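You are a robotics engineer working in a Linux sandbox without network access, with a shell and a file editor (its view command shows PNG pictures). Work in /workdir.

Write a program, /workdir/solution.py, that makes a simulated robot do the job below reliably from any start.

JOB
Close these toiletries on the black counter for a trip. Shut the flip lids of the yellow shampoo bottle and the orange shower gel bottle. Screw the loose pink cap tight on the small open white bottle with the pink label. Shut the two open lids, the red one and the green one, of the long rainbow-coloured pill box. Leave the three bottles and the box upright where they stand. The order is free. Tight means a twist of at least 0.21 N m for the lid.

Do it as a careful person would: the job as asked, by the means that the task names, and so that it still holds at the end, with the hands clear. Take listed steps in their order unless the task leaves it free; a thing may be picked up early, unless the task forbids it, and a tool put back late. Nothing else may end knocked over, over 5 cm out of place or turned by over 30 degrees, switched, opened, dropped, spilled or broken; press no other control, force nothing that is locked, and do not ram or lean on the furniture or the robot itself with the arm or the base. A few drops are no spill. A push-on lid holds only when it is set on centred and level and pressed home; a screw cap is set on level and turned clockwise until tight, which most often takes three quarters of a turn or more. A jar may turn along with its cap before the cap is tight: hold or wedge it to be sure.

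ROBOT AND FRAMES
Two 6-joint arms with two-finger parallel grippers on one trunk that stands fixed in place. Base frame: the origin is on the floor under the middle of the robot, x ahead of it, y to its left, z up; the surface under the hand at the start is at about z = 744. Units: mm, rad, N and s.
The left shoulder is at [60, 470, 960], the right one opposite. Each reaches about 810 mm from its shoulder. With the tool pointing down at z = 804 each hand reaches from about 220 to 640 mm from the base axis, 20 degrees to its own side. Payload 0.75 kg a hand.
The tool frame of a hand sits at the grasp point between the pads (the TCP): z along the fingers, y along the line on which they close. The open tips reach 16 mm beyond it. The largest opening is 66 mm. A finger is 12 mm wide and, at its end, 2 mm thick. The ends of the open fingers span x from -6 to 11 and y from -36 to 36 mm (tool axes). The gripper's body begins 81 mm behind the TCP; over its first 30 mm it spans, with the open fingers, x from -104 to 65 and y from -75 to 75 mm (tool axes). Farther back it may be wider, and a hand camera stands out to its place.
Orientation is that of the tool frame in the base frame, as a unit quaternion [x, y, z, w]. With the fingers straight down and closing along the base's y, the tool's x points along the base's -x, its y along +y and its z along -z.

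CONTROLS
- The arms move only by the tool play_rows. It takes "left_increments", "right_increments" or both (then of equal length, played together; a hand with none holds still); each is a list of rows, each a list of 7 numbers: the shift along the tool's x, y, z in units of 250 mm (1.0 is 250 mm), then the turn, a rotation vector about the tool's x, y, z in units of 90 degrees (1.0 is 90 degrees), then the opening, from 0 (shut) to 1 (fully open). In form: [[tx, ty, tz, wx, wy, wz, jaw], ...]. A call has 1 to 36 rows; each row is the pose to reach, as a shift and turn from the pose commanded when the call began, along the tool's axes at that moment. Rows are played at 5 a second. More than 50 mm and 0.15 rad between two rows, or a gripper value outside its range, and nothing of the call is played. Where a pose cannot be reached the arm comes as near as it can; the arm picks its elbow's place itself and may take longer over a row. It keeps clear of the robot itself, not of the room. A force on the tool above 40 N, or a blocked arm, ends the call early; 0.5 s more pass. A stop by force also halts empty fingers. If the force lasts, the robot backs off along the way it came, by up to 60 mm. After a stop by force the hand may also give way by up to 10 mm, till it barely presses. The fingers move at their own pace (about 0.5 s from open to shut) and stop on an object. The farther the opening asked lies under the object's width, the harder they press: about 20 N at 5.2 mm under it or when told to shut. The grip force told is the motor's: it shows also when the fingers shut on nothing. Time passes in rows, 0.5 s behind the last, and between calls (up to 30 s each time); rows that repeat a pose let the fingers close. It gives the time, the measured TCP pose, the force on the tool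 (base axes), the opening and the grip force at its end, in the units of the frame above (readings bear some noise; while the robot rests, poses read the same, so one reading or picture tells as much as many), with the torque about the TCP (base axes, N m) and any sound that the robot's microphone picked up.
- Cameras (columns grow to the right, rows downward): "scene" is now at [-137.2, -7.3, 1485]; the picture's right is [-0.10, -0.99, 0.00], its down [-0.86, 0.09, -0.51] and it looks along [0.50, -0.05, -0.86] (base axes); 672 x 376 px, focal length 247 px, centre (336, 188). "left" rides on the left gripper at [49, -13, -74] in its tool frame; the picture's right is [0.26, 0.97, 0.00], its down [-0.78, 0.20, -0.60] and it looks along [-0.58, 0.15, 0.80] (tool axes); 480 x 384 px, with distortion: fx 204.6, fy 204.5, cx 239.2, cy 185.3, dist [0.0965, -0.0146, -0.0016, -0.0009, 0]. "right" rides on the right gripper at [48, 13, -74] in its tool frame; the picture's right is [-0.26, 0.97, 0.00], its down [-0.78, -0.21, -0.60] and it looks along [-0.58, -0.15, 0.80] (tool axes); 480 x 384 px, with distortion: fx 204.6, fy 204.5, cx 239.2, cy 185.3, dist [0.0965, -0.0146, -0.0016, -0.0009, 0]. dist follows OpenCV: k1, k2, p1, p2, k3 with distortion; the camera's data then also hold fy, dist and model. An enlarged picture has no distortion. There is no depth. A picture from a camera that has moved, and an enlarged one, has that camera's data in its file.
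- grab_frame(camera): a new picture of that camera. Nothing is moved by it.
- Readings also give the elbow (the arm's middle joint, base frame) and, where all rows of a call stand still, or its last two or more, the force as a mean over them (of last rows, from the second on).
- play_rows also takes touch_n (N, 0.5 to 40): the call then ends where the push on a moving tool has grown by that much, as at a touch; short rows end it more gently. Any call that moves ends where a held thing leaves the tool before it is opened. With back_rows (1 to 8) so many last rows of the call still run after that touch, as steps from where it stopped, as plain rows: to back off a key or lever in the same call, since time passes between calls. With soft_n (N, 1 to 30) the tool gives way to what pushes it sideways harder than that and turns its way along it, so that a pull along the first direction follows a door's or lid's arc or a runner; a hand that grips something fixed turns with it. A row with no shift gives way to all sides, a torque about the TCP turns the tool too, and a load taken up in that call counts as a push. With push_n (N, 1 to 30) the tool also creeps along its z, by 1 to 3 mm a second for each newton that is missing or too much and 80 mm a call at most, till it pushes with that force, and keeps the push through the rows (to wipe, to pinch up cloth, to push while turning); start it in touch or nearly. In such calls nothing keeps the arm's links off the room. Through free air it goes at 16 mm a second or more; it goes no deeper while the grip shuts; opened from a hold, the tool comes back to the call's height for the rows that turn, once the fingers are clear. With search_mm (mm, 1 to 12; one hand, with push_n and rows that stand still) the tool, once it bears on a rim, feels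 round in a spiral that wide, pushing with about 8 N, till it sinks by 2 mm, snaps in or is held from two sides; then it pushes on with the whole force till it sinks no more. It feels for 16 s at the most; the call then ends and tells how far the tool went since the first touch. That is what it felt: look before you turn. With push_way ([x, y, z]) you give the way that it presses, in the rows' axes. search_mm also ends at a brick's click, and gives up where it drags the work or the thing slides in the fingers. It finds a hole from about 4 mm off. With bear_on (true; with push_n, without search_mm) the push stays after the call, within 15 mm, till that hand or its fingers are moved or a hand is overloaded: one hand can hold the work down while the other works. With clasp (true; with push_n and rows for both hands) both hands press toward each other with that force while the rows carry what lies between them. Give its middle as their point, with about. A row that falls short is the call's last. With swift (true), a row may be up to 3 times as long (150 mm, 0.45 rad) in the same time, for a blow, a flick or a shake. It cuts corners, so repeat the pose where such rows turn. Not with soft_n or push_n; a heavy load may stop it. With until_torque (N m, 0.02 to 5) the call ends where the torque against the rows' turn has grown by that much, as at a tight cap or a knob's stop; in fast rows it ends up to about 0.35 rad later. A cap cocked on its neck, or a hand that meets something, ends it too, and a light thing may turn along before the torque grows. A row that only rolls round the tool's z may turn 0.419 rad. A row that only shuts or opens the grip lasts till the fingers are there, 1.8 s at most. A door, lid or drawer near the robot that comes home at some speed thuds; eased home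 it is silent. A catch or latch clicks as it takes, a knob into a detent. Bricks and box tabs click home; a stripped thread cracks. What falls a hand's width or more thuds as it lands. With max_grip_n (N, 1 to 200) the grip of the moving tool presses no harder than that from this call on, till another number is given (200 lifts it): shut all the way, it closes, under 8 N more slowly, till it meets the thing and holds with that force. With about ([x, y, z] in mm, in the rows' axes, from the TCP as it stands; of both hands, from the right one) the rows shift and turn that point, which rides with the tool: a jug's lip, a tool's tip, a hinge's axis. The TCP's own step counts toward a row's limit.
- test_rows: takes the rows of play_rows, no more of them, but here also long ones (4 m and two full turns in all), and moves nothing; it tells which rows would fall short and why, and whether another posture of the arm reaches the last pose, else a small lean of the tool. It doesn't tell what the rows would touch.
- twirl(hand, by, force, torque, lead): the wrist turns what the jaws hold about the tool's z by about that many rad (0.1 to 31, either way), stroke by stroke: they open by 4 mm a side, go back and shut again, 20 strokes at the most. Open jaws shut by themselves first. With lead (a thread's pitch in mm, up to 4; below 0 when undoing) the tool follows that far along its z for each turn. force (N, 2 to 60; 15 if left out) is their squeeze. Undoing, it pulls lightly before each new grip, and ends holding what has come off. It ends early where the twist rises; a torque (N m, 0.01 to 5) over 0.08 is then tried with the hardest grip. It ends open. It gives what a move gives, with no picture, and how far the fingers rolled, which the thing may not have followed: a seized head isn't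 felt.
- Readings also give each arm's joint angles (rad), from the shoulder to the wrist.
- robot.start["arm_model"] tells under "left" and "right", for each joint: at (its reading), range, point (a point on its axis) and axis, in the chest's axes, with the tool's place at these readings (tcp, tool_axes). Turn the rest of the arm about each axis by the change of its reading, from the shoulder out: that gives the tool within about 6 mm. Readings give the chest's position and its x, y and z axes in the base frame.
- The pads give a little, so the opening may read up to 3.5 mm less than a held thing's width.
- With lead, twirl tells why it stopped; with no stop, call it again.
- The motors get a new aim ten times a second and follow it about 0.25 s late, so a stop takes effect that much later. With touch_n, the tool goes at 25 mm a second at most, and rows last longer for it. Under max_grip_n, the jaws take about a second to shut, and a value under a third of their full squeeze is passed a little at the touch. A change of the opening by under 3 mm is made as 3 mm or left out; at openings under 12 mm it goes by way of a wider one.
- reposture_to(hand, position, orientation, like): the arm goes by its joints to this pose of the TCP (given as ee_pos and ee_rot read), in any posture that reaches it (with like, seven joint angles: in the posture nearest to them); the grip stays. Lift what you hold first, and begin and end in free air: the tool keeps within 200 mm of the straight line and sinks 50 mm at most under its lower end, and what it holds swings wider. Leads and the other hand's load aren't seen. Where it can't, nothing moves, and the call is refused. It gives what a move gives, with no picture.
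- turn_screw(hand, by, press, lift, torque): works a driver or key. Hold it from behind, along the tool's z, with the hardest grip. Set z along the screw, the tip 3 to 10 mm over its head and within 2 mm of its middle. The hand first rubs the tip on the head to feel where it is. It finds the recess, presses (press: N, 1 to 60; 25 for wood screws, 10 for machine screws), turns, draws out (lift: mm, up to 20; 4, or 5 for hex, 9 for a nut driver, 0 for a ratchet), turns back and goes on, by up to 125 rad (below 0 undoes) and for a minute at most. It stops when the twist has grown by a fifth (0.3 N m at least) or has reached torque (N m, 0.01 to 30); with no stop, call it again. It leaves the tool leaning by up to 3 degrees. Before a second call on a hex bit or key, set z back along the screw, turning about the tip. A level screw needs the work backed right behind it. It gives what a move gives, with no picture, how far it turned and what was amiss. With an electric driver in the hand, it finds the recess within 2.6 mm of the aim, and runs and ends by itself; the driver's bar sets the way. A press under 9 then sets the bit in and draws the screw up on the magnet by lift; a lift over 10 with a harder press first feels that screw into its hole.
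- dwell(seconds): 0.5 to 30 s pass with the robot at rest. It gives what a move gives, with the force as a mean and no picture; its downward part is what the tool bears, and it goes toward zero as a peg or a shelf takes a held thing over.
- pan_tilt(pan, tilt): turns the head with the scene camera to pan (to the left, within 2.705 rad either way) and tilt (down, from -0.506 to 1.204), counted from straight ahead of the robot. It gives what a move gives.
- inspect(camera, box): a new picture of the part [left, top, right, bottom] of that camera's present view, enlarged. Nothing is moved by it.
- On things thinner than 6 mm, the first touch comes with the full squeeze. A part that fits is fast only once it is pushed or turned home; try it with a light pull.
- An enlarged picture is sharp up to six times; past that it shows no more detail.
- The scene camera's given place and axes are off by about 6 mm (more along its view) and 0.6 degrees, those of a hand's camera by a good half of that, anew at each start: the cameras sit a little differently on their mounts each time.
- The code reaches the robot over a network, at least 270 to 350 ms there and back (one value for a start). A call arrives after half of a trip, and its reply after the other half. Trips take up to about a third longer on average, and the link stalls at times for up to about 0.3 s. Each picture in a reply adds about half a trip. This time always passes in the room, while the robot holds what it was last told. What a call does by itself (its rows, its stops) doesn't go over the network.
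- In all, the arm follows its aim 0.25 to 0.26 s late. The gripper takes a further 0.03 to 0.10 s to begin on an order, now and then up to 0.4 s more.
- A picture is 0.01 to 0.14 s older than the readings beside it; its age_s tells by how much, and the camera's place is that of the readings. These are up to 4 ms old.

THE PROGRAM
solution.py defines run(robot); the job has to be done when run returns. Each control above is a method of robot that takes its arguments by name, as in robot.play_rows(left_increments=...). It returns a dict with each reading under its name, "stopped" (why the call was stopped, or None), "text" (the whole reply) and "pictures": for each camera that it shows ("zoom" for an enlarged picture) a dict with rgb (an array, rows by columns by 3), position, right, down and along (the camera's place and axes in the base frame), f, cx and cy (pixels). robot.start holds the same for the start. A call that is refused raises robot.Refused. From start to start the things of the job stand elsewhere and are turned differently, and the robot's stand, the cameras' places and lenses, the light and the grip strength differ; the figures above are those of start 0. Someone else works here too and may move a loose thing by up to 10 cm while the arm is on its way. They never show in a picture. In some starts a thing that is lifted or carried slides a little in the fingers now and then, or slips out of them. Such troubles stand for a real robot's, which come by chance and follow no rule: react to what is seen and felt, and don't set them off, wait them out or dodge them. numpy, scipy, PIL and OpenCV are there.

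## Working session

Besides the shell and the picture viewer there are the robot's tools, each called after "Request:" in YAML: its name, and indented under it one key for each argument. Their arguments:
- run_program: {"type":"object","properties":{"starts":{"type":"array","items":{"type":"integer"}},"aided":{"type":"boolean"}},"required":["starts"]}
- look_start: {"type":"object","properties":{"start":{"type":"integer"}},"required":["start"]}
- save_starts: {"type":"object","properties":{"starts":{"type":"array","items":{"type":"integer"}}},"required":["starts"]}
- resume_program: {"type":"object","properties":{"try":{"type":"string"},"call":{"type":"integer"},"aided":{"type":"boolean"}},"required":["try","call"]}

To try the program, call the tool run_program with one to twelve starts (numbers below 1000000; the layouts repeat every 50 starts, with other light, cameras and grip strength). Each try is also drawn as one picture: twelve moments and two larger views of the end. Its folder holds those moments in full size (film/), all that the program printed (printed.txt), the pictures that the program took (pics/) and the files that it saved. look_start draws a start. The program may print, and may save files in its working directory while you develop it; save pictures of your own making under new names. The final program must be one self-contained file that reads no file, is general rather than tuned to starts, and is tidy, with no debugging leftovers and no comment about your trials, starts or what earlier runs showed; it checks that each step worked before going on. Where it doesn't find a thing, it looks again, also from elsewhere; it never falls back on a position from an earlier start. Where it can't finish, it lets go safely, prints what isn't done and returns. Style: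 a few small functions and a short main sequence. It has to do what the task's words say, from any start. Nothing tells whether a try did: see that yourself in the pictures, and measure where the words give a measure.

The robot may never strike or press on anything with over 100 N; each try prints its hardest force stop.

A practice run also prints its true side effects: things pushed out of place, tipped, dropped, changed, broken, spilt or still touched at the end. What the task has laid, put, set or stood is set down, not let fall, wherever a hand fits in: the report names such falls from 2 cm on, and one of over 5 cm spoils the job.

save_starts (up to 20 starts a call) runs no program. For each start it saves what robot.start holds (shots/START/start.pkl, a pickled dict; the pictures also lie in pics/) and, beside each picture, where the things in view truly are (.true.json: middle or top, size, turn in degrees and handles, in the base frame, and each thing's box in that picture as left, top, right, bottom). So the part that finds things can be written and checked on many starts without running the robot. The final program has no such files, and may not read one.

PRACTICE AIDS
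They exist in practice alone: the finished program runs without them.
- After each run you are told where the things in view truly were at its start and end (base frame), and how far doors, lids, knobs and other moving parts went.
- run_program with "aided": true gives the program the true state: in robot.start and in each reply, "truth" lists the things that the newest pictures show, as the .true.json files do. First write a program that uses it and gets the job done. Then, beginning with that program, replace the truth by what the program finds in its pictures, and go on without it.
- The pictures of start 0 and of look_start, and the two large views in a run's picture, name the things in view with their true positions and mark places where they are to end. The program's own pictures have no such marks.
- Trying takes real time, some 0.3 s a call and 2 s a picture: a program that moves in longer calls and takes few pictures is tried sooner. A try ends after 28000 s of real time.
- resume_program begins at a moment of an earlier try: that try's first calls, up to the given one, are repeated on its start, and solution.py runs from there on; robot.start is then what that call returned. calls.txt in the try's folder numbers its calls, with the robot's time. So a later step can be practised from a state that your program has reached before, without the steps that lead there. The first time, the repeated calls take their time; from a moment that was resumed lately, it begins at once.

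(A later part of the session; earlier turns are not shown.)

View /workdir/runs/002_start1/pics/000_scene.png

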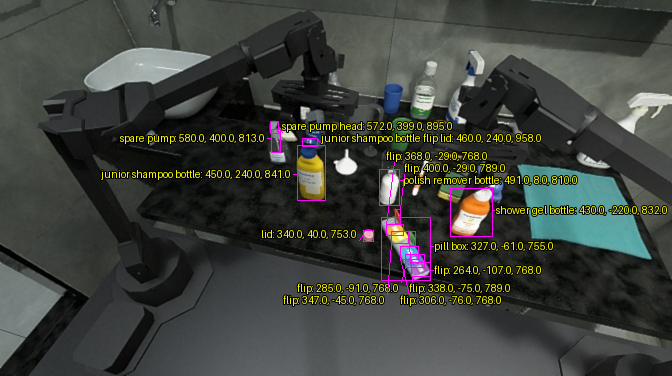

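```bash
cd /workdir; cat > tab.py <<'E'
import json,sys,pickle,glob
import numpy as np
for s in sorted(int(p.split('/')[1]) for p in glob.glob('shots/*')):
    T={}
    flips=[]
    for c in ['scene','left','right']:
        d=json.load(open(f'shots/{s}/pics/000_{c}.true.json'))
        for t in d['things']:
            if t['name']=='flip':
                if t['centre'] not in [f['centre'] for f in flips]: flips.append(t)
            else: T[t['name']]=t
    st=pickle.load(open(f'shots/{s}/start.pkl','rb'))
    print('==',s, 'L',st['left_ee_pos'],'R',st['right_ee_pos'],st['head pan, tilt'],st['chest position'], st['pictures']['scene']['position'], st['pictures']['scene']['f'])
    for k in sorted(T):
        t=T[k]
        print('  ',k,t['centre'],t.get('size',''),t.get('yaw',''),t.get('axis',''),t.get('pivot',''),t.get('now',''))
    for f in flips:
        if f['now']>5: print('   flip',f['centre'],f['axis'],f['pivot'],f['now'])
E
python3 tab.py
```

```text
== 0 L [278.1, 82.6, 1078.5] R [258.3, -131.2, 1109.9] [-0.105, 1.04] [0.2, 0.1, 960.0] [-137.2   -7.3 1485. ] 247.4
   junior shampoo bottle [450.0, 290.0, 841.0] [76.0, 44.0, 195.0] -90.0   
   junior shampoo bottle flip lid [460.0, 290.0, 958.0]   [0.0, 1.0, 0.0] [470.0, 290.0, 940.0] 50.0
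   lid [340.0, 90.0, 753.0] [28.0, 28.0, 18.0] -90.0   
   pill box [297.0, -98.0, 755.0] [184.0, 42.0, 22.0] 99.0   
   polish remover bottle [408.0, -47.0, 810.0] [48.0, 48.0, 133.0] 97.0   
   shower gel bottle [430.0, -170.0, 832.0] [68.0, 42.0, 175.0] -90.0   
   shower gel bottle flip lid [440.0, -170.0, 938.0]   [0.0, 1.0, 0.0] [450.0, -170.0, 921.0] 50.0
   tumbler [590.0, 60.0, 790.0] [80.0, 78.0, 92.0] -90.0   
   flip [292.0, -178.0, 789.0] [0.16, -0.99, 0.0] [289.0, -178.0, 767.0] 80.0
   flip [279.0, -101.0, 789.0] [0.16, -0.99, 0.0] [276.0, -101.0, 767.0] 80.0
== 1 L [313.4, 165.8, 1109.5] R [270.3, -104.7, 1100.7] [0.244, 0.859] [-0.0, 0.0, 959.9] [-127.8   19.7 1498.8] 302.8
   junior shampoo bottle [450.0, 240.0, 841.0] [76.0, 44.0, 195.0] -90.0   
   junior shampoo bottle flip lid [460.0, 240.0, 958.0]   [0.0, 1.0, 0.0] [471.0, 240.0, 940.0] 50.0
   lid [340.0, 40.0, 753.0] [28.0, 28.0, 18.0] -90.0   
   pill box [327.0, -61.0, 755.0] [184.0, 42.0, 22.0] -143.0   
   polish remover bottle [491.0, 8.0, 810.0] [48.0, 48.0, 133.0] 117.0   
   shower gel bottle [430.0, -220.0, 832.0] [68.0, 42.0, 175.0] -90.0   
   shower gel bottle flip lid [440.0, -220.0, 938.0]   [0.0, 1.0, 0.0] [449.0, -220.0, 921.0] 50.0
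   spare pump [580.0, 400.0, 813.0] [29.0, 29.0, 124.0] -82.0   
   spare pump head [572.0, 399.0, 895.0]   [0.0, 0.0, -1.0]  -0.0
   flip [400.0, -29.0, 789.0] [0.8, 0.6, 0.0] [402.0, -31.0, 767.0] 80.0
   flip [338.0, -75.0, 789.0] [0.8, 0.6, 0.0] [340.0, -78.0, 767.0] 80.0
== 2 L [267.1, 114.1, 1114.8] R [269.9, -107.1, 1079.2] [-0.108, 0.749] [0.0, 0.0, 960.1] [-120.3   -9.4 1508.1] 262.3
   junior shampoo bottle [400.0, 290.0, 841.0] [76.0, 44.0, 195.0] -90.0   
   junior shampoo bottle flip lid [410.0, 290.0, 958.0]   [0.0, 1.0, 0.0] [420.0, 290.0, 940.0] 50.0
   lid [290.0, 90.0, 753.0] [28.0, 28.0, 18.0] -90.0   
   pill box [334.0, -48.0, 755.0] [184.0, 42.0, 22.0] -29.0   
   polish remover bottle [408.0, 74.0, 810.0] [48.0, 48.0, 133.0] 125.0   
   shower gel bottle [380.0, -170.0, 832.0] [68.0, 42.0, 175.0] -90.0   
   shower gel bottle flip lid [390.0, -170.0, 938.0]   [0.0, 1.0, 0.0] [400.0, -170.0, 921.0] 50.0
   sponge [530.0, -140.0, 760.0]     
   tumbler [540.0, 60.0, 790.0] [80.0, 78.0, 92.0] -90.0   
   flip [274.0, 5.0, 789.0] [-0.88, 0.48, 0.0] [276.0, 8.0, 767.0] 80.0
   flip [343.0, -32.0, 789.0] [-0.88, 0.48, 0.0] [344.0, -30.0, 767.0] 80.0
== 3 L [314.6, 731.2, 1067.4] R [280.3, -74.6, 1078.8] [-0.044, 0.812] [0.1, -0.0, 960.0] [-123.    -3.6 1502.6] 248.8
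   junior shampoo bottle flip lid [460.0, 290.0, 958.0]   [0.0, 1.0, 0.0] [471.0, 290.0, 940.0] 50.0
   lid [340.0, 90.0, 753.0] [28.0, 28.0, 18.0] -90.0   
   pill box [313.0, -123.0, 755.0] [184.0, 42.0, 22.0] -65.0   
   polish remover bottle [480.0, 189.0, 810.0] [48.0, 48.0, 133.0] 130.0   
   shower gel bottle [430.0, -170.0, 832.0] [68.0, 42.0, 175.0] -90.0   
   shower gel bottle flip lid [440.0, -170.0, 938.0]   [0.0, 1.0, 0.0] [449.0, -170.0, 921.0] 50.0
   soap pump head [554.0, 939.0, 755.0]   [0.32, 0.95, 0.0]  -0.0
   spare pump [580.0, 450.0, 813.0] [29.0, 29.0, 124.0] -82.0   
   spare pump head [572.0, 449.0, 895.0]   [0.0, 0.0, -1.0]  -0.0
   flip [297.0, -45.0, 789.0] [-0.42, 0.91, 0.0] [300.0, -43.0, 767.0] 80.0
   flip [329.0, -116.0, 789.0] [-0.42, 0.91, 0.0] [332.0, -114.0, 767.0] 80.0
== 4 L [361.7, 674.5, 1066.4] R [316.9, -158.3, 1079.5] [-0.082, 0.915] [-0.0, -0.3, 959.9] [-128.9   -6.4 1494.3] 296.9
   junior shampoo bottle flip lid [510.0, 240.0, 958.0]   [0.0, 1.0, 0.0] [520.0, 240.0, 940.0] 50.0
   lid [390.0, 40.0, 753.0] [28.0, 28.0, 18.0] -90.0   
   pill box [383.0, -197.0, 755.0] [184.0, 42.0, 22.0] -83.0   
   polish remover bottle [496.0, -65.0, 810.0] [48.0, 48.0, 133.0] -94.0   
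   shower gel bottle [480.0, -220.0, 832.0] [68.0, 42.0, 175.0] -90.0   
   shower gel bottle flip lid [490.0, -220.0, 938.0]   [0.0, 1.0, 0.0] [500.0, -220.0, 921.0] 50.0
   spare pump [630.0, 400.0, 813.0] [29.0, 29.0, 124.0] -82.0   
   spare pump head [622.0, 399.0, 895.0]   [0.0, 0.0, -1.0]  -0.0
   sponge [630.0, -190.0, 760.0]     
   flip [392.0, -117.0, 789.0] [-0.12, 0.99, 0.0] [395.0, -117.0, 767.0] 80.0
   flip [401.0, -195.0, 789.0] [-0.12, 0.99, 0.0] [404.0, -195.0, 767.0] 80.0
== 5 L [348.6, 692.6, 1067.1] R [307.3, -176.4, 1122.2] [0.29, 0.958] [0.1, -0.1, 960.0] [-134.6   21.7 1491. ] 296.5
   junior shampoo bottle flip lid [510.0, 290.0, 958.0]   [0.0, 1.0, 0.0] [520.0, 290.0, 940.0] 50.0
   pill box [364.0, -156.0, 755.0] [184.0, 42.0, 22.0] 52.0   
   polish remover bottle [469.0, 64.0, 810.0] [48.0, 48.0, 133.0] 177.0   
   shower gel bottle [480.0, -170.0, 832.0] [68.0, 42.0, 175.0] -90.0   
   shower gel bottle flip lid [490.0, -170.0, 938.0]   [0.0, 1.0, 0.0] [500.0, -170.0, 921.0] 50.0
   spare pump [630.0, 450.0, 813.0] [29.0, 29.0, 124.0] -82.0   
   spare pump head [622.0, 449.0, 895.0]   [0.0, 0.0, -1.0]  -0.0
   flip [302.0, -207.0, 789.0] [-0.61, -0.79, 0.0] [300.0, -205.0, 767.0] 80.0
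   flip [350.0, -145.0, 789.0] [-0.61, -0.79, 0.0] [347.0, -143.0, 767.0] 80.0
== 6 L [286.5, 44.5, 1078.3] R [311.4, -168.6, 1079.3] [-0.255, 0.935] [0.0, -0.1, 960.1] [-132.5  -19.5 1492.8] 265.8
   junior shampoo bottle [450.0, 240.0, 841.0] [76.0, 44.0, 195.0] -90.0   
   junior shampoo bottle flip lid [460.0, 240.0, 958.0]   [0.0, 1.0, 0.0] [470.0, 240.0, 940.0] 50.0
   lid [340.0, 40.0, 753.0] [28.0, 28.0, 18.0] -90.0   
   pill box [314.0, -208.0, 755.0] [184.0, 42.0, 22.0] -126.0   
   polish remover bottle [513.0, 23.0, 810.0] [48.0, 48.0, 133.0] 93.0   
   shower gel bottle [430.0, -220.0, 832.0] [68.0, 42.0, 175.0] -90.0   
   shower gel bottle flip lid [440.0, -220.0, 938.0]   [0.0, 1.0, 0.0] [450.0, -220.0, 921.0] 50.0
   sponge [580.0, -190.0, 760.0]     
   tumbler [590.0, 10.0, 790.0] [80.0, 78.0, 92.0] -90.0   
   flip [374.0, -155.0, 789.0] [0.59, 0.81, 0.0] [377.0, -157.0, 767.0] 80.0
   flip [328.0, -219.0, 789.0] [0.59, 0.81, 0.0] [331.0, -220.0, 767.0] 80.0
== 7 L [325.6, 719.9, 1068.2] R [315.5, -161.5, 1079.6] [0.086, 0.824] [-0.1, -0.1, 960.0] [-123.8    7.1 1501.7] 305.5
   junior shampoo bottle flip lid [510.0, 340.0, 958.0]   [0.0, 1.0, 0.0] [520.0, 340.0, 940.0] 50.0
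   pill box [397.0, -117.0, 755.0] [184.0, 42.0, 22.0] 108.0   
   polish remover bottle [423.0, 77.0, 810.0] [48.0, 48.0, 133.0] 3.0   
   shower gel bottle [480.0, -120.0, 832.0] [68.0, 42.0, 175.0] -90.0   
   shower gel bottle flip lid [490.0, -120.0, 938.0]   [0.0, 1.0, 0.0] [500.0, -120.0, 921.0] 50.0
   spare pump [630.0, 500.0, 813.0] [29.0, 29.0, 124.0] -82.0   
   spare pump head [622.0, 499.0, 895.0]   [0.0, 0.0, -1.0]  -0.0
   flip [404.0, -197.0, 789.0] [0.31, -0.95, 0.0] [401.0, -198.0, 767.0] 80.0
   flip [380.0, -123.0, 789.0] [0.31, -0.95, 0.0] [377.0, -123.0, 767.0] 80.0
== 8 L [274.3, 94.5, 1079.3] R [384.3, -280.0, 1079.6] [-0.075, 0.85] [0.0, 0.0, 959.9] [-125.2   -6.1 1499.5] 258.1
   junior shampoo bottle [400.0, 290.0, 841.0] [76.0, 44.0, 195.0] -90.0   
   junior shampoo bottle flip lid [410.0, 290.0, 958.0]   [0.0, 1.0, 0.0] [421.0, 290.0, 940.0] 50.0
   lid [290.0, 90.0, 753.0] [28.0, 28.0, 18.0] -90.0   
   pill box [296.0, -156.0, 755.0] [184.0, 42.0, 22.0] 74.0   
   polish remover bottle [262.0, 23.0, 810.0] [48.0, 48.0, 133.0] -42.0   
   scrubbing brush [577.0, -250.0, 786.0] [163.0, 63.0, 84.0] 5.0   
   shower gel bottle [380.0, -170.0, 832.0] [68.0, 42.0, 175.0] -90.0   
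   shower gel bottle flip lid [390.0, -170.0, 938.0]   [0.0, 1.0, 0.0] [399.0, -170.0, 921.0] 50.0
   sponge [530.0, -140.0, 760.0]     
   flip [257.0, -226.0, 789.0] [-0.28, -0.96, 0.0] [254.0, -225.0, 767.0] 80.0
   flip [279.0, -151.0, 789.0] [-0.28, -0.96, 0.0] [276.0, -150.0, 767.0] 80.0
== 9 L [274.8, 94.1, 1079.6] R [312.9, -166.8, 1105.7] [-0.079, 0.791] [-0.1, -0.1, 959.9] [-122.    -6.7 1504.5] 308.4
   junior shampoo bottle [450.0, 290.0, 841.0] [76.0, 44.0, 195.0] -90.0   
   junior shampoo bottle flip lid [460.0, 290.0, 958.0]   [0.0, 1.0, 0.0] [470.0, 290.0, 940.0] 50.0
   lid [340.0, 90.0, 753.0] [28.0, 28.0, 18.0] -90.0   
   pill box [352.0, -141.0, 755.0] [184.0, 42.0, 22.0] 82.0   
   polish remover bottle [496.0, 69.0, 810.0] [48.0, 48.0, 133.0] -105.0   
   shower gel bottle [430.0, -170.0, 832.0] [68.0, 42.0, 175.0] -90.0   
   shower gel bottle flip lid [440.0, -170.0, 938.0]   [0.0, 1.0, 0.0] [450.0, -170.0, 921.0] 50.0
   sponge [580.0, -140.0, 760.0]     
   tumbler [590.0, 60.0, 790.0] [80.0, 78.0, 92.0] -90.0   
   flip [323.0, -216.0, 789.0] [-0.14, -0.99, 0.0] [320.0, -215.0, 767.0] 80.0
   flip [334.0, -138.0, 789.0] [-0.14, -0.99, 0.0] [331.0, -138.0, 767.0] 80.0
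== 10 L [282.5, 756.8, 1075.3] R [286.6, -45.6, 1077.2] [0.138, 1.031] [0.1, -0.0, 960.1] [-137.     9.8 1485.6] 251.0
   junior shampoo bottle flip lid [460.0, 340.0, 958.0]   [0.0, 1.0, 0.0] [471.0, 340.0, 940.0] 50.0
   lid [340.0, 140.0, 753.0] [28.0, 28.0, 18.0] -90.0   
   pill box [333.0, -67.0, 755.0] [184.0, 42.0, 22.0] -120.0   
   polish remover bottle [509.0, 180.0, 810.0] [48.0, 48.0, 133.0] 83.0   
   shower gel bottle [430.0, -120.0, 832.0] [68.0, 42.0, 175.0] -90.0   
   shower gel bottle flip lid [440.0, -120.0, 938.0]   [0.0, 1.0, 0.0] [449.0, -120.0, 921.0] 50.0
   spare pump head [572.0, 499.0, 895.0]   [0.0, 0.0, -1.0]  -0.0
   sponge [580.0, -90.0, 760.0]     
   flip [387.0, -8.0, 789.0] [0.49, 0.87, 0.0] [390.0, -10.0, 767.0] 80.0
   flip [349.0, -76.0, 789.0] [0.49, 0.87, 0.0] [351.0, -77.0, 767.0] 80.0
== 11 L [266.0, 114.5, 1102.9] R [275.4, -90.5, 1078.9] [-0.017, 0.798] [-0.0, -0.0, 959.9] [-1.2220e+02 -1.4000e+00  1.5039e+03] 306.4
   junior shampoo bottle [450.0, 290.0, 841.0] [76.0, 44.0, 195.0] -90.0   
   junior shampoo bottle flip lid [460.0, 290.0, 958.0]   [0.0, 1.0, 0.0] [471.0, 290.0, 940.0] 50.0
   lid [340.0, 90.0, 753.0] [28.0, 28.0, 18.0] -90.0   
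   pill box [350.0, -30.0, 755.0] [184.0, 42.0, 22.0] -29.0   
   polish remover bottle [481.0, 49.0, 810.0] [48.0, 48.0, 133.0] 88.0   
   shower gel bottle [430.0, -170.0, 832.0] [68.0, 42.0, 175.0] -90.0   
   shower gel bottle flip lid [440.0, -170.0, 938.0]   [0.0, 1.0, 0.0] [449.0, -170.0, 921.0] 50.0
   sponge [580.0, -140.0, 760.0]     
   flip [291.0, 24.0, 789.0] [-0.87, 0.49, 0.0] [292.0, 27.0, 767.0] 80.0
   flip [359.0, -14.0, 789.0] [-0.87, 0.49, 0.0] [360.0, -12.0, 767.0] 80.0
== 12 L [321.7, 723.9, 1067.3] R [266.4, -114.7, 1079.0] [0.187, 0.759] [-0.0, -0.0, 960.0] [-121.7   16.  1507.2] 309.6
   junior shampoo bottle flip lid [460.0, 290.0, 958.0]   [0.0, 1.0, 0.0] [471.0, 290.0, 940.0] 50.0
   lid [340.0, 90.0, 753.0] [28.0, 28.0, 18.0] -90.0   
   pill box [328.0, -87.0, 755.0] [184.0, 42.0, 22.0] -94.0   
   polish remover bottle [475.0, -17.0, 810.0] [48.0, 48.0, 133.0] -137.0   
   shower gel bottle [430.0, -170.0, 832.0] [68.0, 42.0, 175.0] -90.0   
   shower gel bottle flip lid [440.0, -170.0, 938.0]   [0.0, 1.0, 0.0] [449.0, -170.0, 921.0] 50.0
   soap pump head [554.0, 939.0, 755.0]   [0.32, 0.95, 0.0]  -0.0
   spare pump [580.0, 450.0, 813.0] [29.0, 29.0, 124.0] -82.0   
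   spare pump head [572.0, 449.0, 895.0]   [0.0, 0.0, -1.0]  -0.0
   flip [352.0, -11.0, 789.0] [0.08, 1.0, 0.0] [355.0, -11.0, 767.0] 80.0
   flip [346.0, -88.0, 789.0] [0.08, 1.0, 0.0] [349.0, -89.0, 767.0] 80.0
== 13 L [326.2, 719.5, 1065.5] R [262.4, -124.6, 1079.7] [-0.044, 1.019] [0.0, 0.0, 960.1] [-135.5   -3.  1486.5] 263.5
   junior shampoo bottle flip lid [460.0, 290.0, 958.0]   [0.0, 1.0, 0.0] [471.0, 290.0, 940.0] 50.0
   lid [340.0, 90.0, 753.0] [28.0, 28.0, 18.0] -90.0   
   pill box [318.0, -95.0, 755.0] [184.0, 42.0, 22.0] -120.0   
   polish remover bottle [446.0, -43.0, 810.0] [48.0, 48.0, 133.0] -10.0   
   shower gel bottle [430.0, -170.0, 832.0] [68.0, 42.0, 175.0] -90.0   
   shower gel bottle flip lid [440.0, -170.0, 938.0]   [0.0, 1.0, 0.0] [449.0, -170.0, 921.0] 50.0
   soap pump head [554.0, 939.0, 755.0]   [0.32, 0.95, 0.0]  -0.0
   spare pump [580.0, 450.0, 813.0] [29.0, 29.0, 124.0] -82.0   
   spare pump head [572.0, 449.0, 895.0]   [0.0, 0.0, -1.0]  -0.0
   flip [372.0, -36.0, 789.0] [0.5, 0.87, 0.0] [375.0, -38.0, 767.0] 80.0
   flip [334.0, -104.0, 789.0] [0.5, 0.87, 0.0] [336.0, -105.0, 767.0] 80.0
== 14 L [334.1, 710.6, 1065.6] R [266.3, -115.5, 1079.4] [-0.094, 0.796] [0.1, 0.1, 960.0] [-122.5   -8.  1504. ] 256.0
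   junior shampoo bottle flip lid [460.0, 290.0, 958.0]   [0.0, 1.0, 0.0] [470.0, 290.0, 940.0] 50.0
   lid [340.0, 90.0, 753.0] [28.0, 28.0, 18.0] -90.0   
   pill box [272.0, -44.0, 755.0] [184.0, 42.0, 22.0] 89.0   
   polish remover bottle [406.0, -55.0, 810.0] [48.0, 48.0, 133.0] 116.0   
   shower gel bottle [430.0, -170.0, 832.0] [68.0, 42.0, 175.0] -90.0   
   shower gel bottle flip lid [440.0, -170.0, 938.0]   [0.0, 1.0, 0.0] [450.0, -170.0, 921.0] 50.0
   soap pump head [554.0, 940.0, 755.0]   [0.32, 0.95, 0.0]  -0.0
   spare pump [580.0, 450.0, 813.0] [29.0, 29.0, 124.0] -82.0   
   spare pump head [572.0, 449.0, 895.0]   [0.0, 0.0, -1.0]  -0.0
   flip [253.0, -122.0, 789.0] [-0.01, -1.0, 0.0] [250.0, -122.0, 767.0] 80.0
   flip [254.0, -44.0, 789.0] [-0.01, -1.0, 0.0] [251.0, -44.0, 767.0] 80.0
== 15 L [268.9, 109.3, 1079.0] R [264.8, -118.7, 1079.3] [-0.052, 0.838] [-0.1, -0.1, 959.9] [-124.4   -4.3 1500.5] 285.9
   junior shampoo bottle [400.0, 290.0, 841.0] [76.0, 44.0, 195.0] -90.0   
   junior shampoo bottle flip lid [410.0, 290.0, 958.0]   [0.0, 1.0, 0.0] [421.0, 290.0, 940.0] 50.0
   lid [290.0, 90.0, 753.0] [28.0, 28.0, 18.0] -90.0   
   pill box [267.0, -205.0, 755.0] [184.0, 42.0, 22.0] -78.0   
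   polish remover bottle [448.0, 57.0, 810.0] [48.0, 48.0, 133.0] 81.0   
   shower gel bottle [380.0, -170.0, 832.0] [68.0, 42.0, 175.0] -90.0   
   shower gel bottle flip lid [390.0, -170.0, 938.0]   [0.0, 1.0, 0.0] [399.0, -170.0, 921.0] 50.0
   sponge [530.0, -140.0, 760.0]     
   tumbler [540.0, 60.0, 790.0] [80.0, 78.0, 92.0] -90.0   
   flip [268.0, -125.0, 789.0] [-0.21, 0.98, 0.0] [271.0, -124.0, 767.0] 80.0
   flip [284.0, -201.0, 789.0] [-0.21, 0.98, 0.0] [287.0, -201.0, 767.0] 80.0
== 16 L [274.5, 94.9, 1078.4] R [316.7, -159.8, 1079.1] [0.157, 0.836] [-0.0, 0.0, 959.9] [-125.2   13.  1500.6] 265.7
   junior shampoo bottle [400.0, 290.0, 841.0] [76.0, 44.0, 195.0] -90.0   
   junior shampoo bottle flip lid [410.0, 290.0, 958.0]   [0.0, 1.0, 0.0] [420.0, 290.0, 940.0] 50.0
   lid [290.0, 90.0, 753.0] [28.0, 28.0, 18.0] -90.0   
   pill box [271.0, -153.0, 755.0] [184.0, 42.0, 22.0] 80.0   
   polish remover bottle [381.0, 71.0, 810.0] [48.0, 48.0, 133.0] -174.0   
   scrubbing brush [577.0, -250.0, 786.0] [163.0, 63.0, 84.0] 5.0   
   shower gel bottle [380.0, -170.0, 832.0] [68.0, 42.0, 175.0] -90.0   
   shower gel bottle flip lid [390.0, -170.0, 938.0]   [0.0, 1.0, 0.0] [400.0, -170.0, 921.0] 50.0
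   sponge [530.0, -140.0, 760.0]     
   flip [240.0, -227.0, 789.0] [-0.18, -0.98, 0.0] [237.0, -226.0, 767.0] 80.0
   flip [253.0, -150.0, 789.0] [-0.18, -0.98, 0.0] [250.0, -149.0, 767.0] 80.0
== 17 L [281.8, 70.1, 1078.2] R [330.7, -255.5, 1079.8] [-0.122, 1.044] [0.1, 0.1, 960.0] [-137.7   -8.5 1484.8] 237.6
   junior shampoo bottle [450.0, 290.0, 841.0] [76.0, 44.0, 195.0] -90.0   
   junior shampoo bottle flip lid [460.0, 290.0, 958.0]   [0.0, 1.0, 0.0] [470.0, 290.0, 940.0] 50.0
   lid [340.0, 90.0, 753.0] [28.0, 28.0, 18.0] -90.0   
   pill box [311.0, -171.0, 755.0] [184.0, 42.0, 22.0] 45.0   
   polish remover bottle [450.0, -75.0, 810.0] [48.0, 48.0, 133.0] 167.0   
   scrubbing brush [627.0, -250.0, 786.0] [163.0, 63.0, 84.0] 5.0   
   shower gel bottle [430.0, -170.0, 832.0] [68.0, 42.0, 175.0] -90.0   
   shower gel bottle flip lid [440.0, -170.0, 938.0]   [0.0, 1.0, 0.0] [450.0, -170.0, 921.0] 50.0
   sponge [580.0, -140.0, 760.0]     
   flip [243.0, -214.0, 789.0] [-0.7, -0.71, 0.0] [241.0, -212.0, 767.0] 80.0
   flip [298.0, -158.0, 789.0] [-0.7, -0.71, 0.0] [296.0, -156.0, 767.0] 80.0
== 18 L [348.9, 692.2, 1064.7] R [304.1, -182.1, 1080.3] [-0.065, 0.808] [-0.1, 0.0, 960.0] [-122.8   -5.4 1503. ] 308.0
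   junior shampoo bottle flip lid [510.0, 240.0, 958.0]   [0.0, 1.0, 0.0] [521.0, 240.0, 940.0] 50.0
   lid [390.0, 40.0, 753.0] [28.0, 28.0, 18.0] -90.0   
   pill box [337.0, -184.0, 755.0] [184.0, 42.0, 22.0] -100.0   
   polish remover bottle [485.0, 96.0, 810.0] [48.0, 48.0, 133.0] 79.0   
   shower gel bottle [480.0, -220.0, 832.0] [68.0, 42.0, 175.0] -90.0   
   shower gel bottle flip lid [490.0, -220.0, 938.0]   [0.0, 1.0, 0.0] [499.0, -220.0, 921.0] 50.0
   soap pump head [604.0, 889.0, 755.0]   [0.32, 0.95, 0.0]  -0.0
   spare pump head [622.0, 399.0, 895.0]   [0.0, 0.0, -1.0]  -0.0
   flip [369.0, -111.0, 789.0] [0.18, 0.98, 0.0] [372.0, -111.0, 767.0] 80.0
   flip [355.0, -187.0, 789.0] [0.18, 0.98, 0.0] [358.0, -188.0, 767.0] 80.0
== 19 L [287.9, 37.0, 1078.0] R [384.4, -342.0, 1080.2] [0.211, 0.801] [0.1, 0.2, 960.0] [-124.3   17.8 1503.6] 258.9
   junior shampoo bottle [400.0, 240.0, 841.0] [76.0, 44.0, 195.0] -90.0   
   junior shampoo bottle flip lid [410.0, 240.0, 958.0]   [0.0, 1.0, 0.0] [420.0, 240.0, 940.0] 50.0
   lid [290.0, 40.0, 753.0] [28.0, 28.0, 18.0] -90.0   
   pill box [246.0, -237.0, 755.0] [184.0, 42.0, 22.0] 96.0   
   polish remover bottle [431.0, 109.0, 810.0] [48.0, 48.0, 133.0] -124.0   
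   scrubbing brush [577.0, -300.0, 786.0] [163.0, 63.0, 84.0] 5.0   
   shower gel bottle [380.0, -220.0, 832.0] [68.0, 42.0, 175.0] -90.0   
   shower gel bottle flip lid [390.0, -220.0, 938.0]   [0.0, 1.0, 0.0] [400.0, -220.0, 921.0] 50.0
   sponge [530.0, -190.0, 760.0]     
   flip [236.0, -316.0, 789.0] [0.1, -0.99, 0.0] [233.0, -317.0, 767.0] 80.0
   flip [228.0, -239.0, 789.0] [0.1, -0.99, 0.0] [225.0, -239.0, 767.0] 80.0
```

```bash
cd /workdir; mkdir -p tmp; cat > mont.py <<'E'
import sys,cv2,numpy as np
def montage(ims,cols,scale=1.0,labels=None):
    ims=[cv2.resize(i,None,fx=scale,fy=scale,interpolation=cv2.INTER_CUBIC if scale>1 else cv2.INTER_AREA) for i in ims]
    h=max(i.shape[0] for i in ims); w=max(i.shape[1] for i in ims)
    rows=(len(ims)+cols-1)//cols
    M=np.zeros((rows*h,cols*w,3),np.uint8)
    for k,i in enumerate(ims):
        r,c=divmod(k,cols); M[r*h:r*h+i.shape[0],c*w:c*w+i.shape[1]]=i
        if labels: cv2.putText(M,str(labels[k]),(c*w+4,r*h+14),0,0.45,(0,255,255),1)
    return M
if __name__=='__main__':
    out=sys.argv[1]; cols=int(sys.argv[2]); sc=float(sys.argv[3])
    cv2.imwrite(out,montage([cv2.imread(p) for p in sys.argv[4:]],cols,sc,[p.split('/')[-1][:-4] for p in sys.argv[4:]]))
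E
python3 mont.py tmp/m.png 3 1 shots/{2,3,4,5,8,10,14,17,19}/pics/000_scene.png
```

```text
(no output)
```

View /workdir/tmp/m.png

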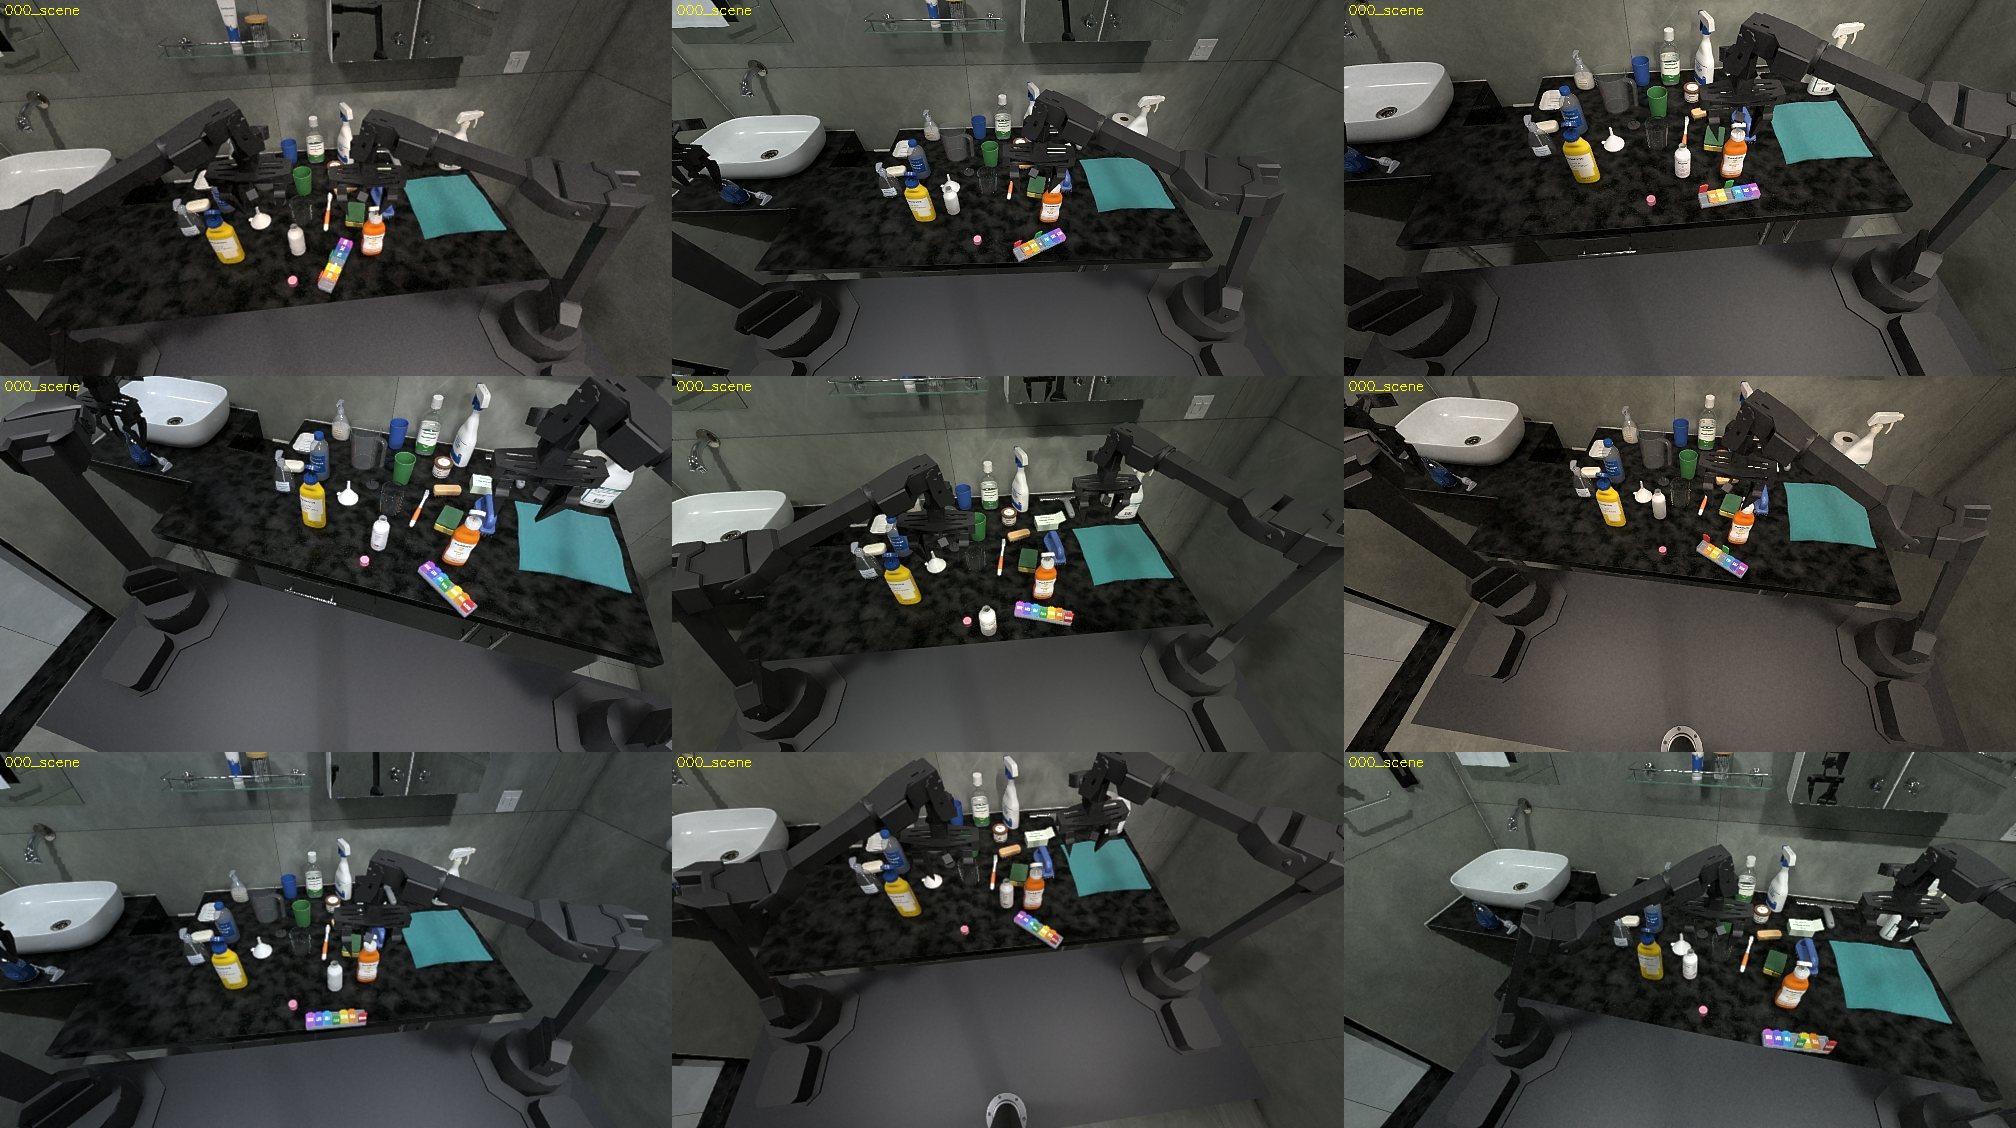

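```bash
cd /workdir; mkdir -p dev; cat > dev/base.py <<'E'
import numpy as np, cv2, pickle, json
from scipy.spatial.transform import Rotation as Rot

DOWN = np.diag([-1.0, 1.0, -1.0])
def rz(a): return Rot.from_rotvec([0,0,a]).as_matrix()
def rv(v): return Rot.from_rotvec(v).as_matrix()

class Bot:
    def __init__(s, robot):
        s.r = robot; s.last = dict(robot.start); s.jaw = {'left':1.0,'right':1.0}; s.log=[]; s.n=0
    def call(s, name, verbose=False, **kw):
        out = getattr(s.r, name)(**kw)
        s.n+=1
        s.last.update(out)
        if verbose: print(s.n, name, out['text'])
        return out
    def pose(s, h):
        return np.array(s.last[h+'_ee_pos'],float), Rot.from_quat(s.last[h+'_ee_rot']).as_matrix()
    def rows(s, h, p, R=None, jaw=None, step=40., turn=0.12):
        p0,R0 = s.pose(h)
        if R is None: R=R0
        if jaw is not None: s.jaw[h]=jaw
        d = R0.T@(np.array(p,float)-p0); w = Rot.from_matrix(R0.T@R).as_rotvec()
        n = int(max(1,np.ceil(np.linalg.norm(d)/step),np.ceil(np.linalg.norm(w)/turn)))
        return [[*(d*k/n/250), *(w*k/n/(np.pi/2)), s.jaw[h]] for k in range(1,n+1)]
    def move(s, h, p, R=None, jaw=None, step=40., verbose=False, hold=0, **kw):
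        rows = s.rows(h,p,R,jaw,step)
        rows = rows+[rows[-1]]*hold
        out = s.call('play_rows', verbose, **{h+'_increments':[[float(x) for x in r] for r in rows]}, **kw)
        s.show(h,p,R,out)
        return out
    def show(s,h,p=None,R=None,out=None):
        p1,R1=s.pose(h)
        e='' if p is None else 'err %s'%np.round(p1-p,1)
        if R is not None: e+=' rot %s'%np.round(np.degrees(Rot.from_matrix(R1@R.T).as_rotvec()),1)
        print('#%d t=%.1f'%(s.n,s.last['clock']),h,p1,e,'F',s.last[h+'_force'],'M',s.last[h+'_moment'],'w',s.last[h+'_width'],s.last[h+'_grip_force'], 'STOP '+str(out['stopped']) if out and out['stopped'] else '')
    def snap(s, cam, tag, box=None):
        out = s.call('grab_frame',camera=cam) if box is None else s.call('inspect',camera=cam,box=[int(b) for b in box])
        pic = out['pictures'][cam if box is None else 'zoom']
        rec = {k:v for k,v in s.last.items() if k not in ('pictures','arm_model')}
        rec['pic']=pic; rec['cam']=cam
        pickle.dump(rec,open('rec_%s.pkl'%tag,'wb'))
        cv2.imwrite('v_%s.png'%tag, np.ascontiguousarray(pic['rgb'][:,:,::-1]))
        return pic

def project(pic, P):
    d = np.atleast_2d(P)-pic['position']
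    x,y,z = d@pic['right'], d@pic['down'], d@pic['along']
    x,y=x/z,y/z
    if 'dist' in pic:
        k1,k2,p1,p2,k3=pic['dist']; r2=x*x+y*y; g=1+k1*r2+k2*r2*r2+k3*r2**3
        x,y=x*g+2*p1*x*y+p2*(r2+2*x*x), y*g+p1*(r2+2*y*y)+2*p2*x*y
    return np.stack([pic['cx']+pic['f']*x, pic['cy']+pic.get('fy',pic['f'])*y],-1)

def things(out):
    t=out.get('truth')
    if isinstance(t,dict): t=t.get('things',t)
    return t
E
cat > dev/e1.py <<'E'
def run(robot):
    b=Bot(robot)
    print(type(robot.start.get('truth')), str(robot.start.get('truth'))[:600])
    print([k for k in dir(robot) if not k.startswith('_')])
    o=b.move('left',[300,450,1100],DOWN,verbose=True)
    print(o.keys(), list(o['pictures'].keys()) if 'pictures' in o else None)
    b.move('right',[300,-450,1100],DOWN)
    o=b.call('pan_tilt',True,pan=0.0,tilt=0.9)
    pic=b.snap('scene','s0')
    for n,P in dict(sh=[450,290,880],gel=[430,-170,870],bot=[408,-47,810],cap=[340,90,753],pill=[297,-98,760]).items():
        u,v=project(pic,np.array(P,float))[0]
        b.snap('scene','z_'+n,[u-56,v-32,u+56,v+32])
    b.move('left',[330,90,1100],DOWN)
    b.move('left',[330,90,950],DOWN)
    b.snap('left','l1')
    b.move('left',[340,90,820],DOWN)
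    b.snap('left','l2')
    b.snap('left','l2z',[160,120,320,248])
    b.move('left',[340,90,820],DOWN,jaw=0,hold=3)
    b.snap('left','l3')
    b.move('left',[330,90,1050],DOWN,jaw=1)
    b.move('left',[400,290,1030],DOWN)
    b.snap('left','l4')
    b.move('left',[440,290,1010],DOWN)
    b.snap('left','l5')
    b.move('left',[300,450,1100],DOWN)
    b.move('right',[300,-100,1100],DOWN)
    b.move('right',[297,-98,900],DOWN)
    b.snap('right','r1')
    b.move('right',[297,-98,1020],DOWN)
    b.move('right',[410,-170,1000],DOWN)
    b.snap('right','r2')
    b.move('right',[408,-47,1000],DOWN)
    b.move('right',[408,-47,920],DOWN)
    b.snap('right','r3')
    b.move('right',[408,-47,1050],DOWN)
E
cat > mk.sh <<'E'
#!/bin/bash
cd /workdir; cat "$@" > solution.py; python3 -m py_compile solution.py
E
chmod +x mk.sh; ./mk.sh dev/base.py dev/e1.py
```

```text
(no output)
```

Request:
run_program:
  starts: [0]
  aided: true

```text
start 0: the program ran to its end; ended at 45 s after 33 calls; force stops 0; side effects: none; picture: runs/003_start0/film.png
truly, at the start (base frame, mm): junior shampoo bottle flip lid middle [460.0, 290.0, 958.0], turned to 50.0 degrees (shut 0.0, open 150.0); shower gel bottle flip lid middle [440.0, -170.0, 938.0], turned to 50.0 degrees (shut 0.0, open 150.0); polish remover bottle middle [408.0, -47.0, 810.0], turned 97.0 degrees; flip middle [292.0, -178.0, 789.0], turned to 80.0 degrees (shut 0.0, open 125.0); flip middle [279.0, -101.0, 789.0], turned to 80.0 degrees (shut 0.0, open 125.0); lid middle [340.0, 90.0, 753.0], turned -90.0 degrees; flip middle [285.0, -21.0, 768.0], turned to -0.0 degrees (shut 0.0, open 125.0); shower gel bottle middle [430.0, -170.0, 832.0], turned -90.0 degrees; flip middle [290.0, -47.0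, 768.0], turned to -0.0 degrees (shut 0.0, open 125.0); flip middle [302.0, -124.0, 768.0], turned to -0.0 degrees (shut 0.0, open 125.0); flip middle [306.0, -149.0, 768.0], turned to -0.0 degrees (shut 0.0, open 125.0); flip middle [294.0, -72.0, 768.0], turned to -0.0 degrees (shut 0.0, open 125.0); pill box middle [297.0, -98.0, 755.0], turned 99.0 degrees; junior shampoo bottle middle [450.0, 290.0, 841.0], turned -90.0 degrees; tumbler middle [590.0, 60.0, 790.0], turned -90.0 degrees
truly, at the end (base frame, mm): junior shampoo bottle flip lid middle [460.0, 290.0, 958.0], turned to 50.0 degrees (shut 0.0, open 150.0); shower gel bottle flip lid middle [440.0, -170.0, 938.0], turned to 50.0 degrees (shut 0.0, open 150.0); polish remover bottle middle [408.0, -47.0, 810.0], turned 97.0 degrees; flip middle [292.0, -178.0, 789.0], turned to 80.0 degrees (shut 0.0, open 125.0); flip middle [279.0, -101.0, 789.0], turned to 80.0 degrees (shut 0.0, open 125.0); shower gel bottle middle [430.0, -170.0, 832.0], turned -90.0 degrees; flip middle [294.0, -72.0, 768.0], turned to -0.0 degrees (shut 0.0, open 125.0); flip middle [290.0, -47.0, 768.0], turned to -0.0 degrees (shut 0.0, open 125.0); flip middle [285.0, -21.0, 768.0], turned to -0.0 degrees (shut 0.0, open 125.0); flip middle [302.0, -124.0, 768.0], turned to -0.0 degrees (shut 0.0, open 125.0); flip middle [306.0, -149.0, 768.0], turned to -0.0 degrees (shut 0.0, open 125.0); pill box middle [297.0, -98.0, 755.0], turned 99.0 degrees; lid middle [340.0, 90.0, 753.0], turned -90.0 degrees; spare pump head middle [572.0, 449.0, 895.0], slid to -0.0 (shut 0.0, open 11.0); junior shampoo bottle middle [450.0, 290.0, 841.0], turned -90.0 degrees; tumbler middle [590.0, 60.0, 790.0], turned -90.0 degrees
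truly, parts that move: junior shampoo bottle flip lid turns from 0 (shut) to 150 (open) degrees: 50 at the start, 50 to 50 on the way, 50 at the end; shower gel bottle flip lid turns from 0 (shut) to 150 (open) degrees: 50 at the start, 50 to 50 on the way, 50 at the end; flip turns from 0 (shut) to 125 (open) degrees: 80 at the start, 80 to 80 on the way, 80 at the end; flip turns from 0 (shut) to 125 (open) degrees: 80 at the start, 80 to 80 on the way, 80 at the end; flip turns from 0 (shut) to 125 (open) degrees: -0 at the start, -0 to -0 on the way, -0 at the end; flip turns from 0 (shut) to 125 (open) degrees: -0 at the start, -0 to -0 on the way, -0 at the end; flip turns from 0 (shut) to 125 (open) degrees: -0 at the start, -0 to -0 on the way, -0 at the end; flip turns from 0 (shut) to 125 (open) degrees: -0 at the start, -0 to -0 on the way, -0 at the end
24, 0.017, 1.696, 0.068]
left_elbow: [7.0, 473.0, 1261.2]
right_ee_pos: [301.1, -450.9, 1098.0]
right_ee_rot: [0.001, 1.0, 0.006, -0.008]
right_force: [8.9, 1.3, 4.4]
right_moment: [-0.06, 0.27, -0.04]
right_width: 66.0
right_grip_force: 0.1
right_joint angles: [0.068, -0.37, 0.0, 1.819, 0.014, 1.709, 0.07]
right_elbow: [7.1, -474.1, 1261.1]
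chest position: [0.2, 0.1, 960.0]
chest axes: [[1.0, 0.0, 0.0], [0.0, 1.0, 0.0], [0.0, 0.0, 1.0]]
head pan, tilt: [0.002, 0.899]
#10 t=13.3 left [ 325.2   92.3 1100.6] err [-4.8  2.3  0.6] rot [ 0.8 -0.3 -0.5] F [-13.4, 20.5, -14.5] M [-0.21, -0.08, -0.04] w 66.0 0.1 
#11 t=15.0 left [331.   85.7 951.6] err [ 1.  -4.3  1.6] rot [ 0.1 -0.3 -0.2] F [3.3, -7.0, 5.5] M [0.21, 0.07, -0.08] w 66.0 0.0 
#13 t=17.2 left [341.5  87.9 824.6] err [ 1.5 -2.1  4.6] rot [-0.5 -0.6  0.3] F [1.7, -4.7, 5.5] M [0.24, 0.1, 0.02] w 66.0 0.2 
#16 t=20.1 left [340.1  90.4 817.9] err [ 0.1  0.4 -2.1] rot [-0.2  0.2  0.3] F [2.0, -3.8, 4.9] M [0.31, 0.12, 0.02] w 0.0 14.6 
#18 t=23.0 left [ 331.4   90.3 1028. ] err [  1.4   0.3 -22. ] rot [ 2.3  2.1 -0.2] F [1.8, -1.9, -6.4] M [-0.11, 0.02, 0.02] w 66.0 0.1 
#19 t=25.1 left [ 399.7  287.2 1033.6] err [-0.3 -2.8  3.6] rot [-1.4 -0.2 -0.1] F [17.5, -9.7, 5.8] M [0.13, 0.24, 0.03] w 66.0 0.0 
#21 t=27.0 left [ 434.3  293.3 1020.3] err [-5.7  3.3 10.3] rot [-1.  -0.9  0.3] F [-14.9, 6.8, -5.6] M [0.08, 0.35, 0.02] w 66.0 0.0 
#23 t=29.9 left [ 309.6  447.7 1097.7] err [ 9.6 -2.3 -2.3] rot [ 0.   0.1 -0.1] F [11.8, -0.9, 6.5] M [-0.13, -0.31, 0.03] w 66.0 0.0 
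#24 t=32.5 right [ 298.3 -102.1 1099. ] err [-1.7 -2.1 -1. ] rot [-0.5 -0.8  0.3] F [-9.6, -16.5, -12.1] M [0.29, -0.09, 0.07] w 66.0 0.1 
#25 t=34.5 right [297.7 -95.7 906.5] err [0.7 2.3 6.5] rot [ 0.2 -0.5  0.1] F [1.6, 2.7, 5.8] M [-0.26, 0.12, 0.0] w 66.0 0.2 
#27 t=36.7 right [297.  -98.3 998. ] err [  0.   -0.3 -22. ] rot [-1.8  1.5 -0.1] F [-2.5, -2.1, -8.9] M [0.28, -0.22, -0.05] w 66.0 0.0 
#28 t=38.5 right [ 407.9 -170.  1014.6] err [-2.1  0.  14.6] rot [ 1.4 -0.7 -0.3] F [-14.1, -11.4, -6.5] M [0.07, -0.16, -0.06] w 66.0 0.1 
#30 t=40.7 right [410.2 -49.6 999. ] err [ 2.2 -2.6 -1. ] rot [-0.2  0.3  0.3] F [-17.5, -22.1, -10.2] M [0.05, -0.2, 0.04] w 66.0 0.0 
#31 t=42.0 right [408.5 -45.5 904. ] err [  0.5   1.5 -16. ] rot [-1.3  1.1 -0.2] F [20.7, 25.3, 1.1] M [-0.13, 0.22, 0.01] w 66.0 0.1 
#33 t=44.3 right [ 403.6  -50.1 1040.4] err [-4.4 -3.1 -9.6] rot [ 1.1 -1.3 -0.3] F [-7.2, -9.5, -2.9] M [0.25, -0.28, -0.01] w 66.0 0.1
```

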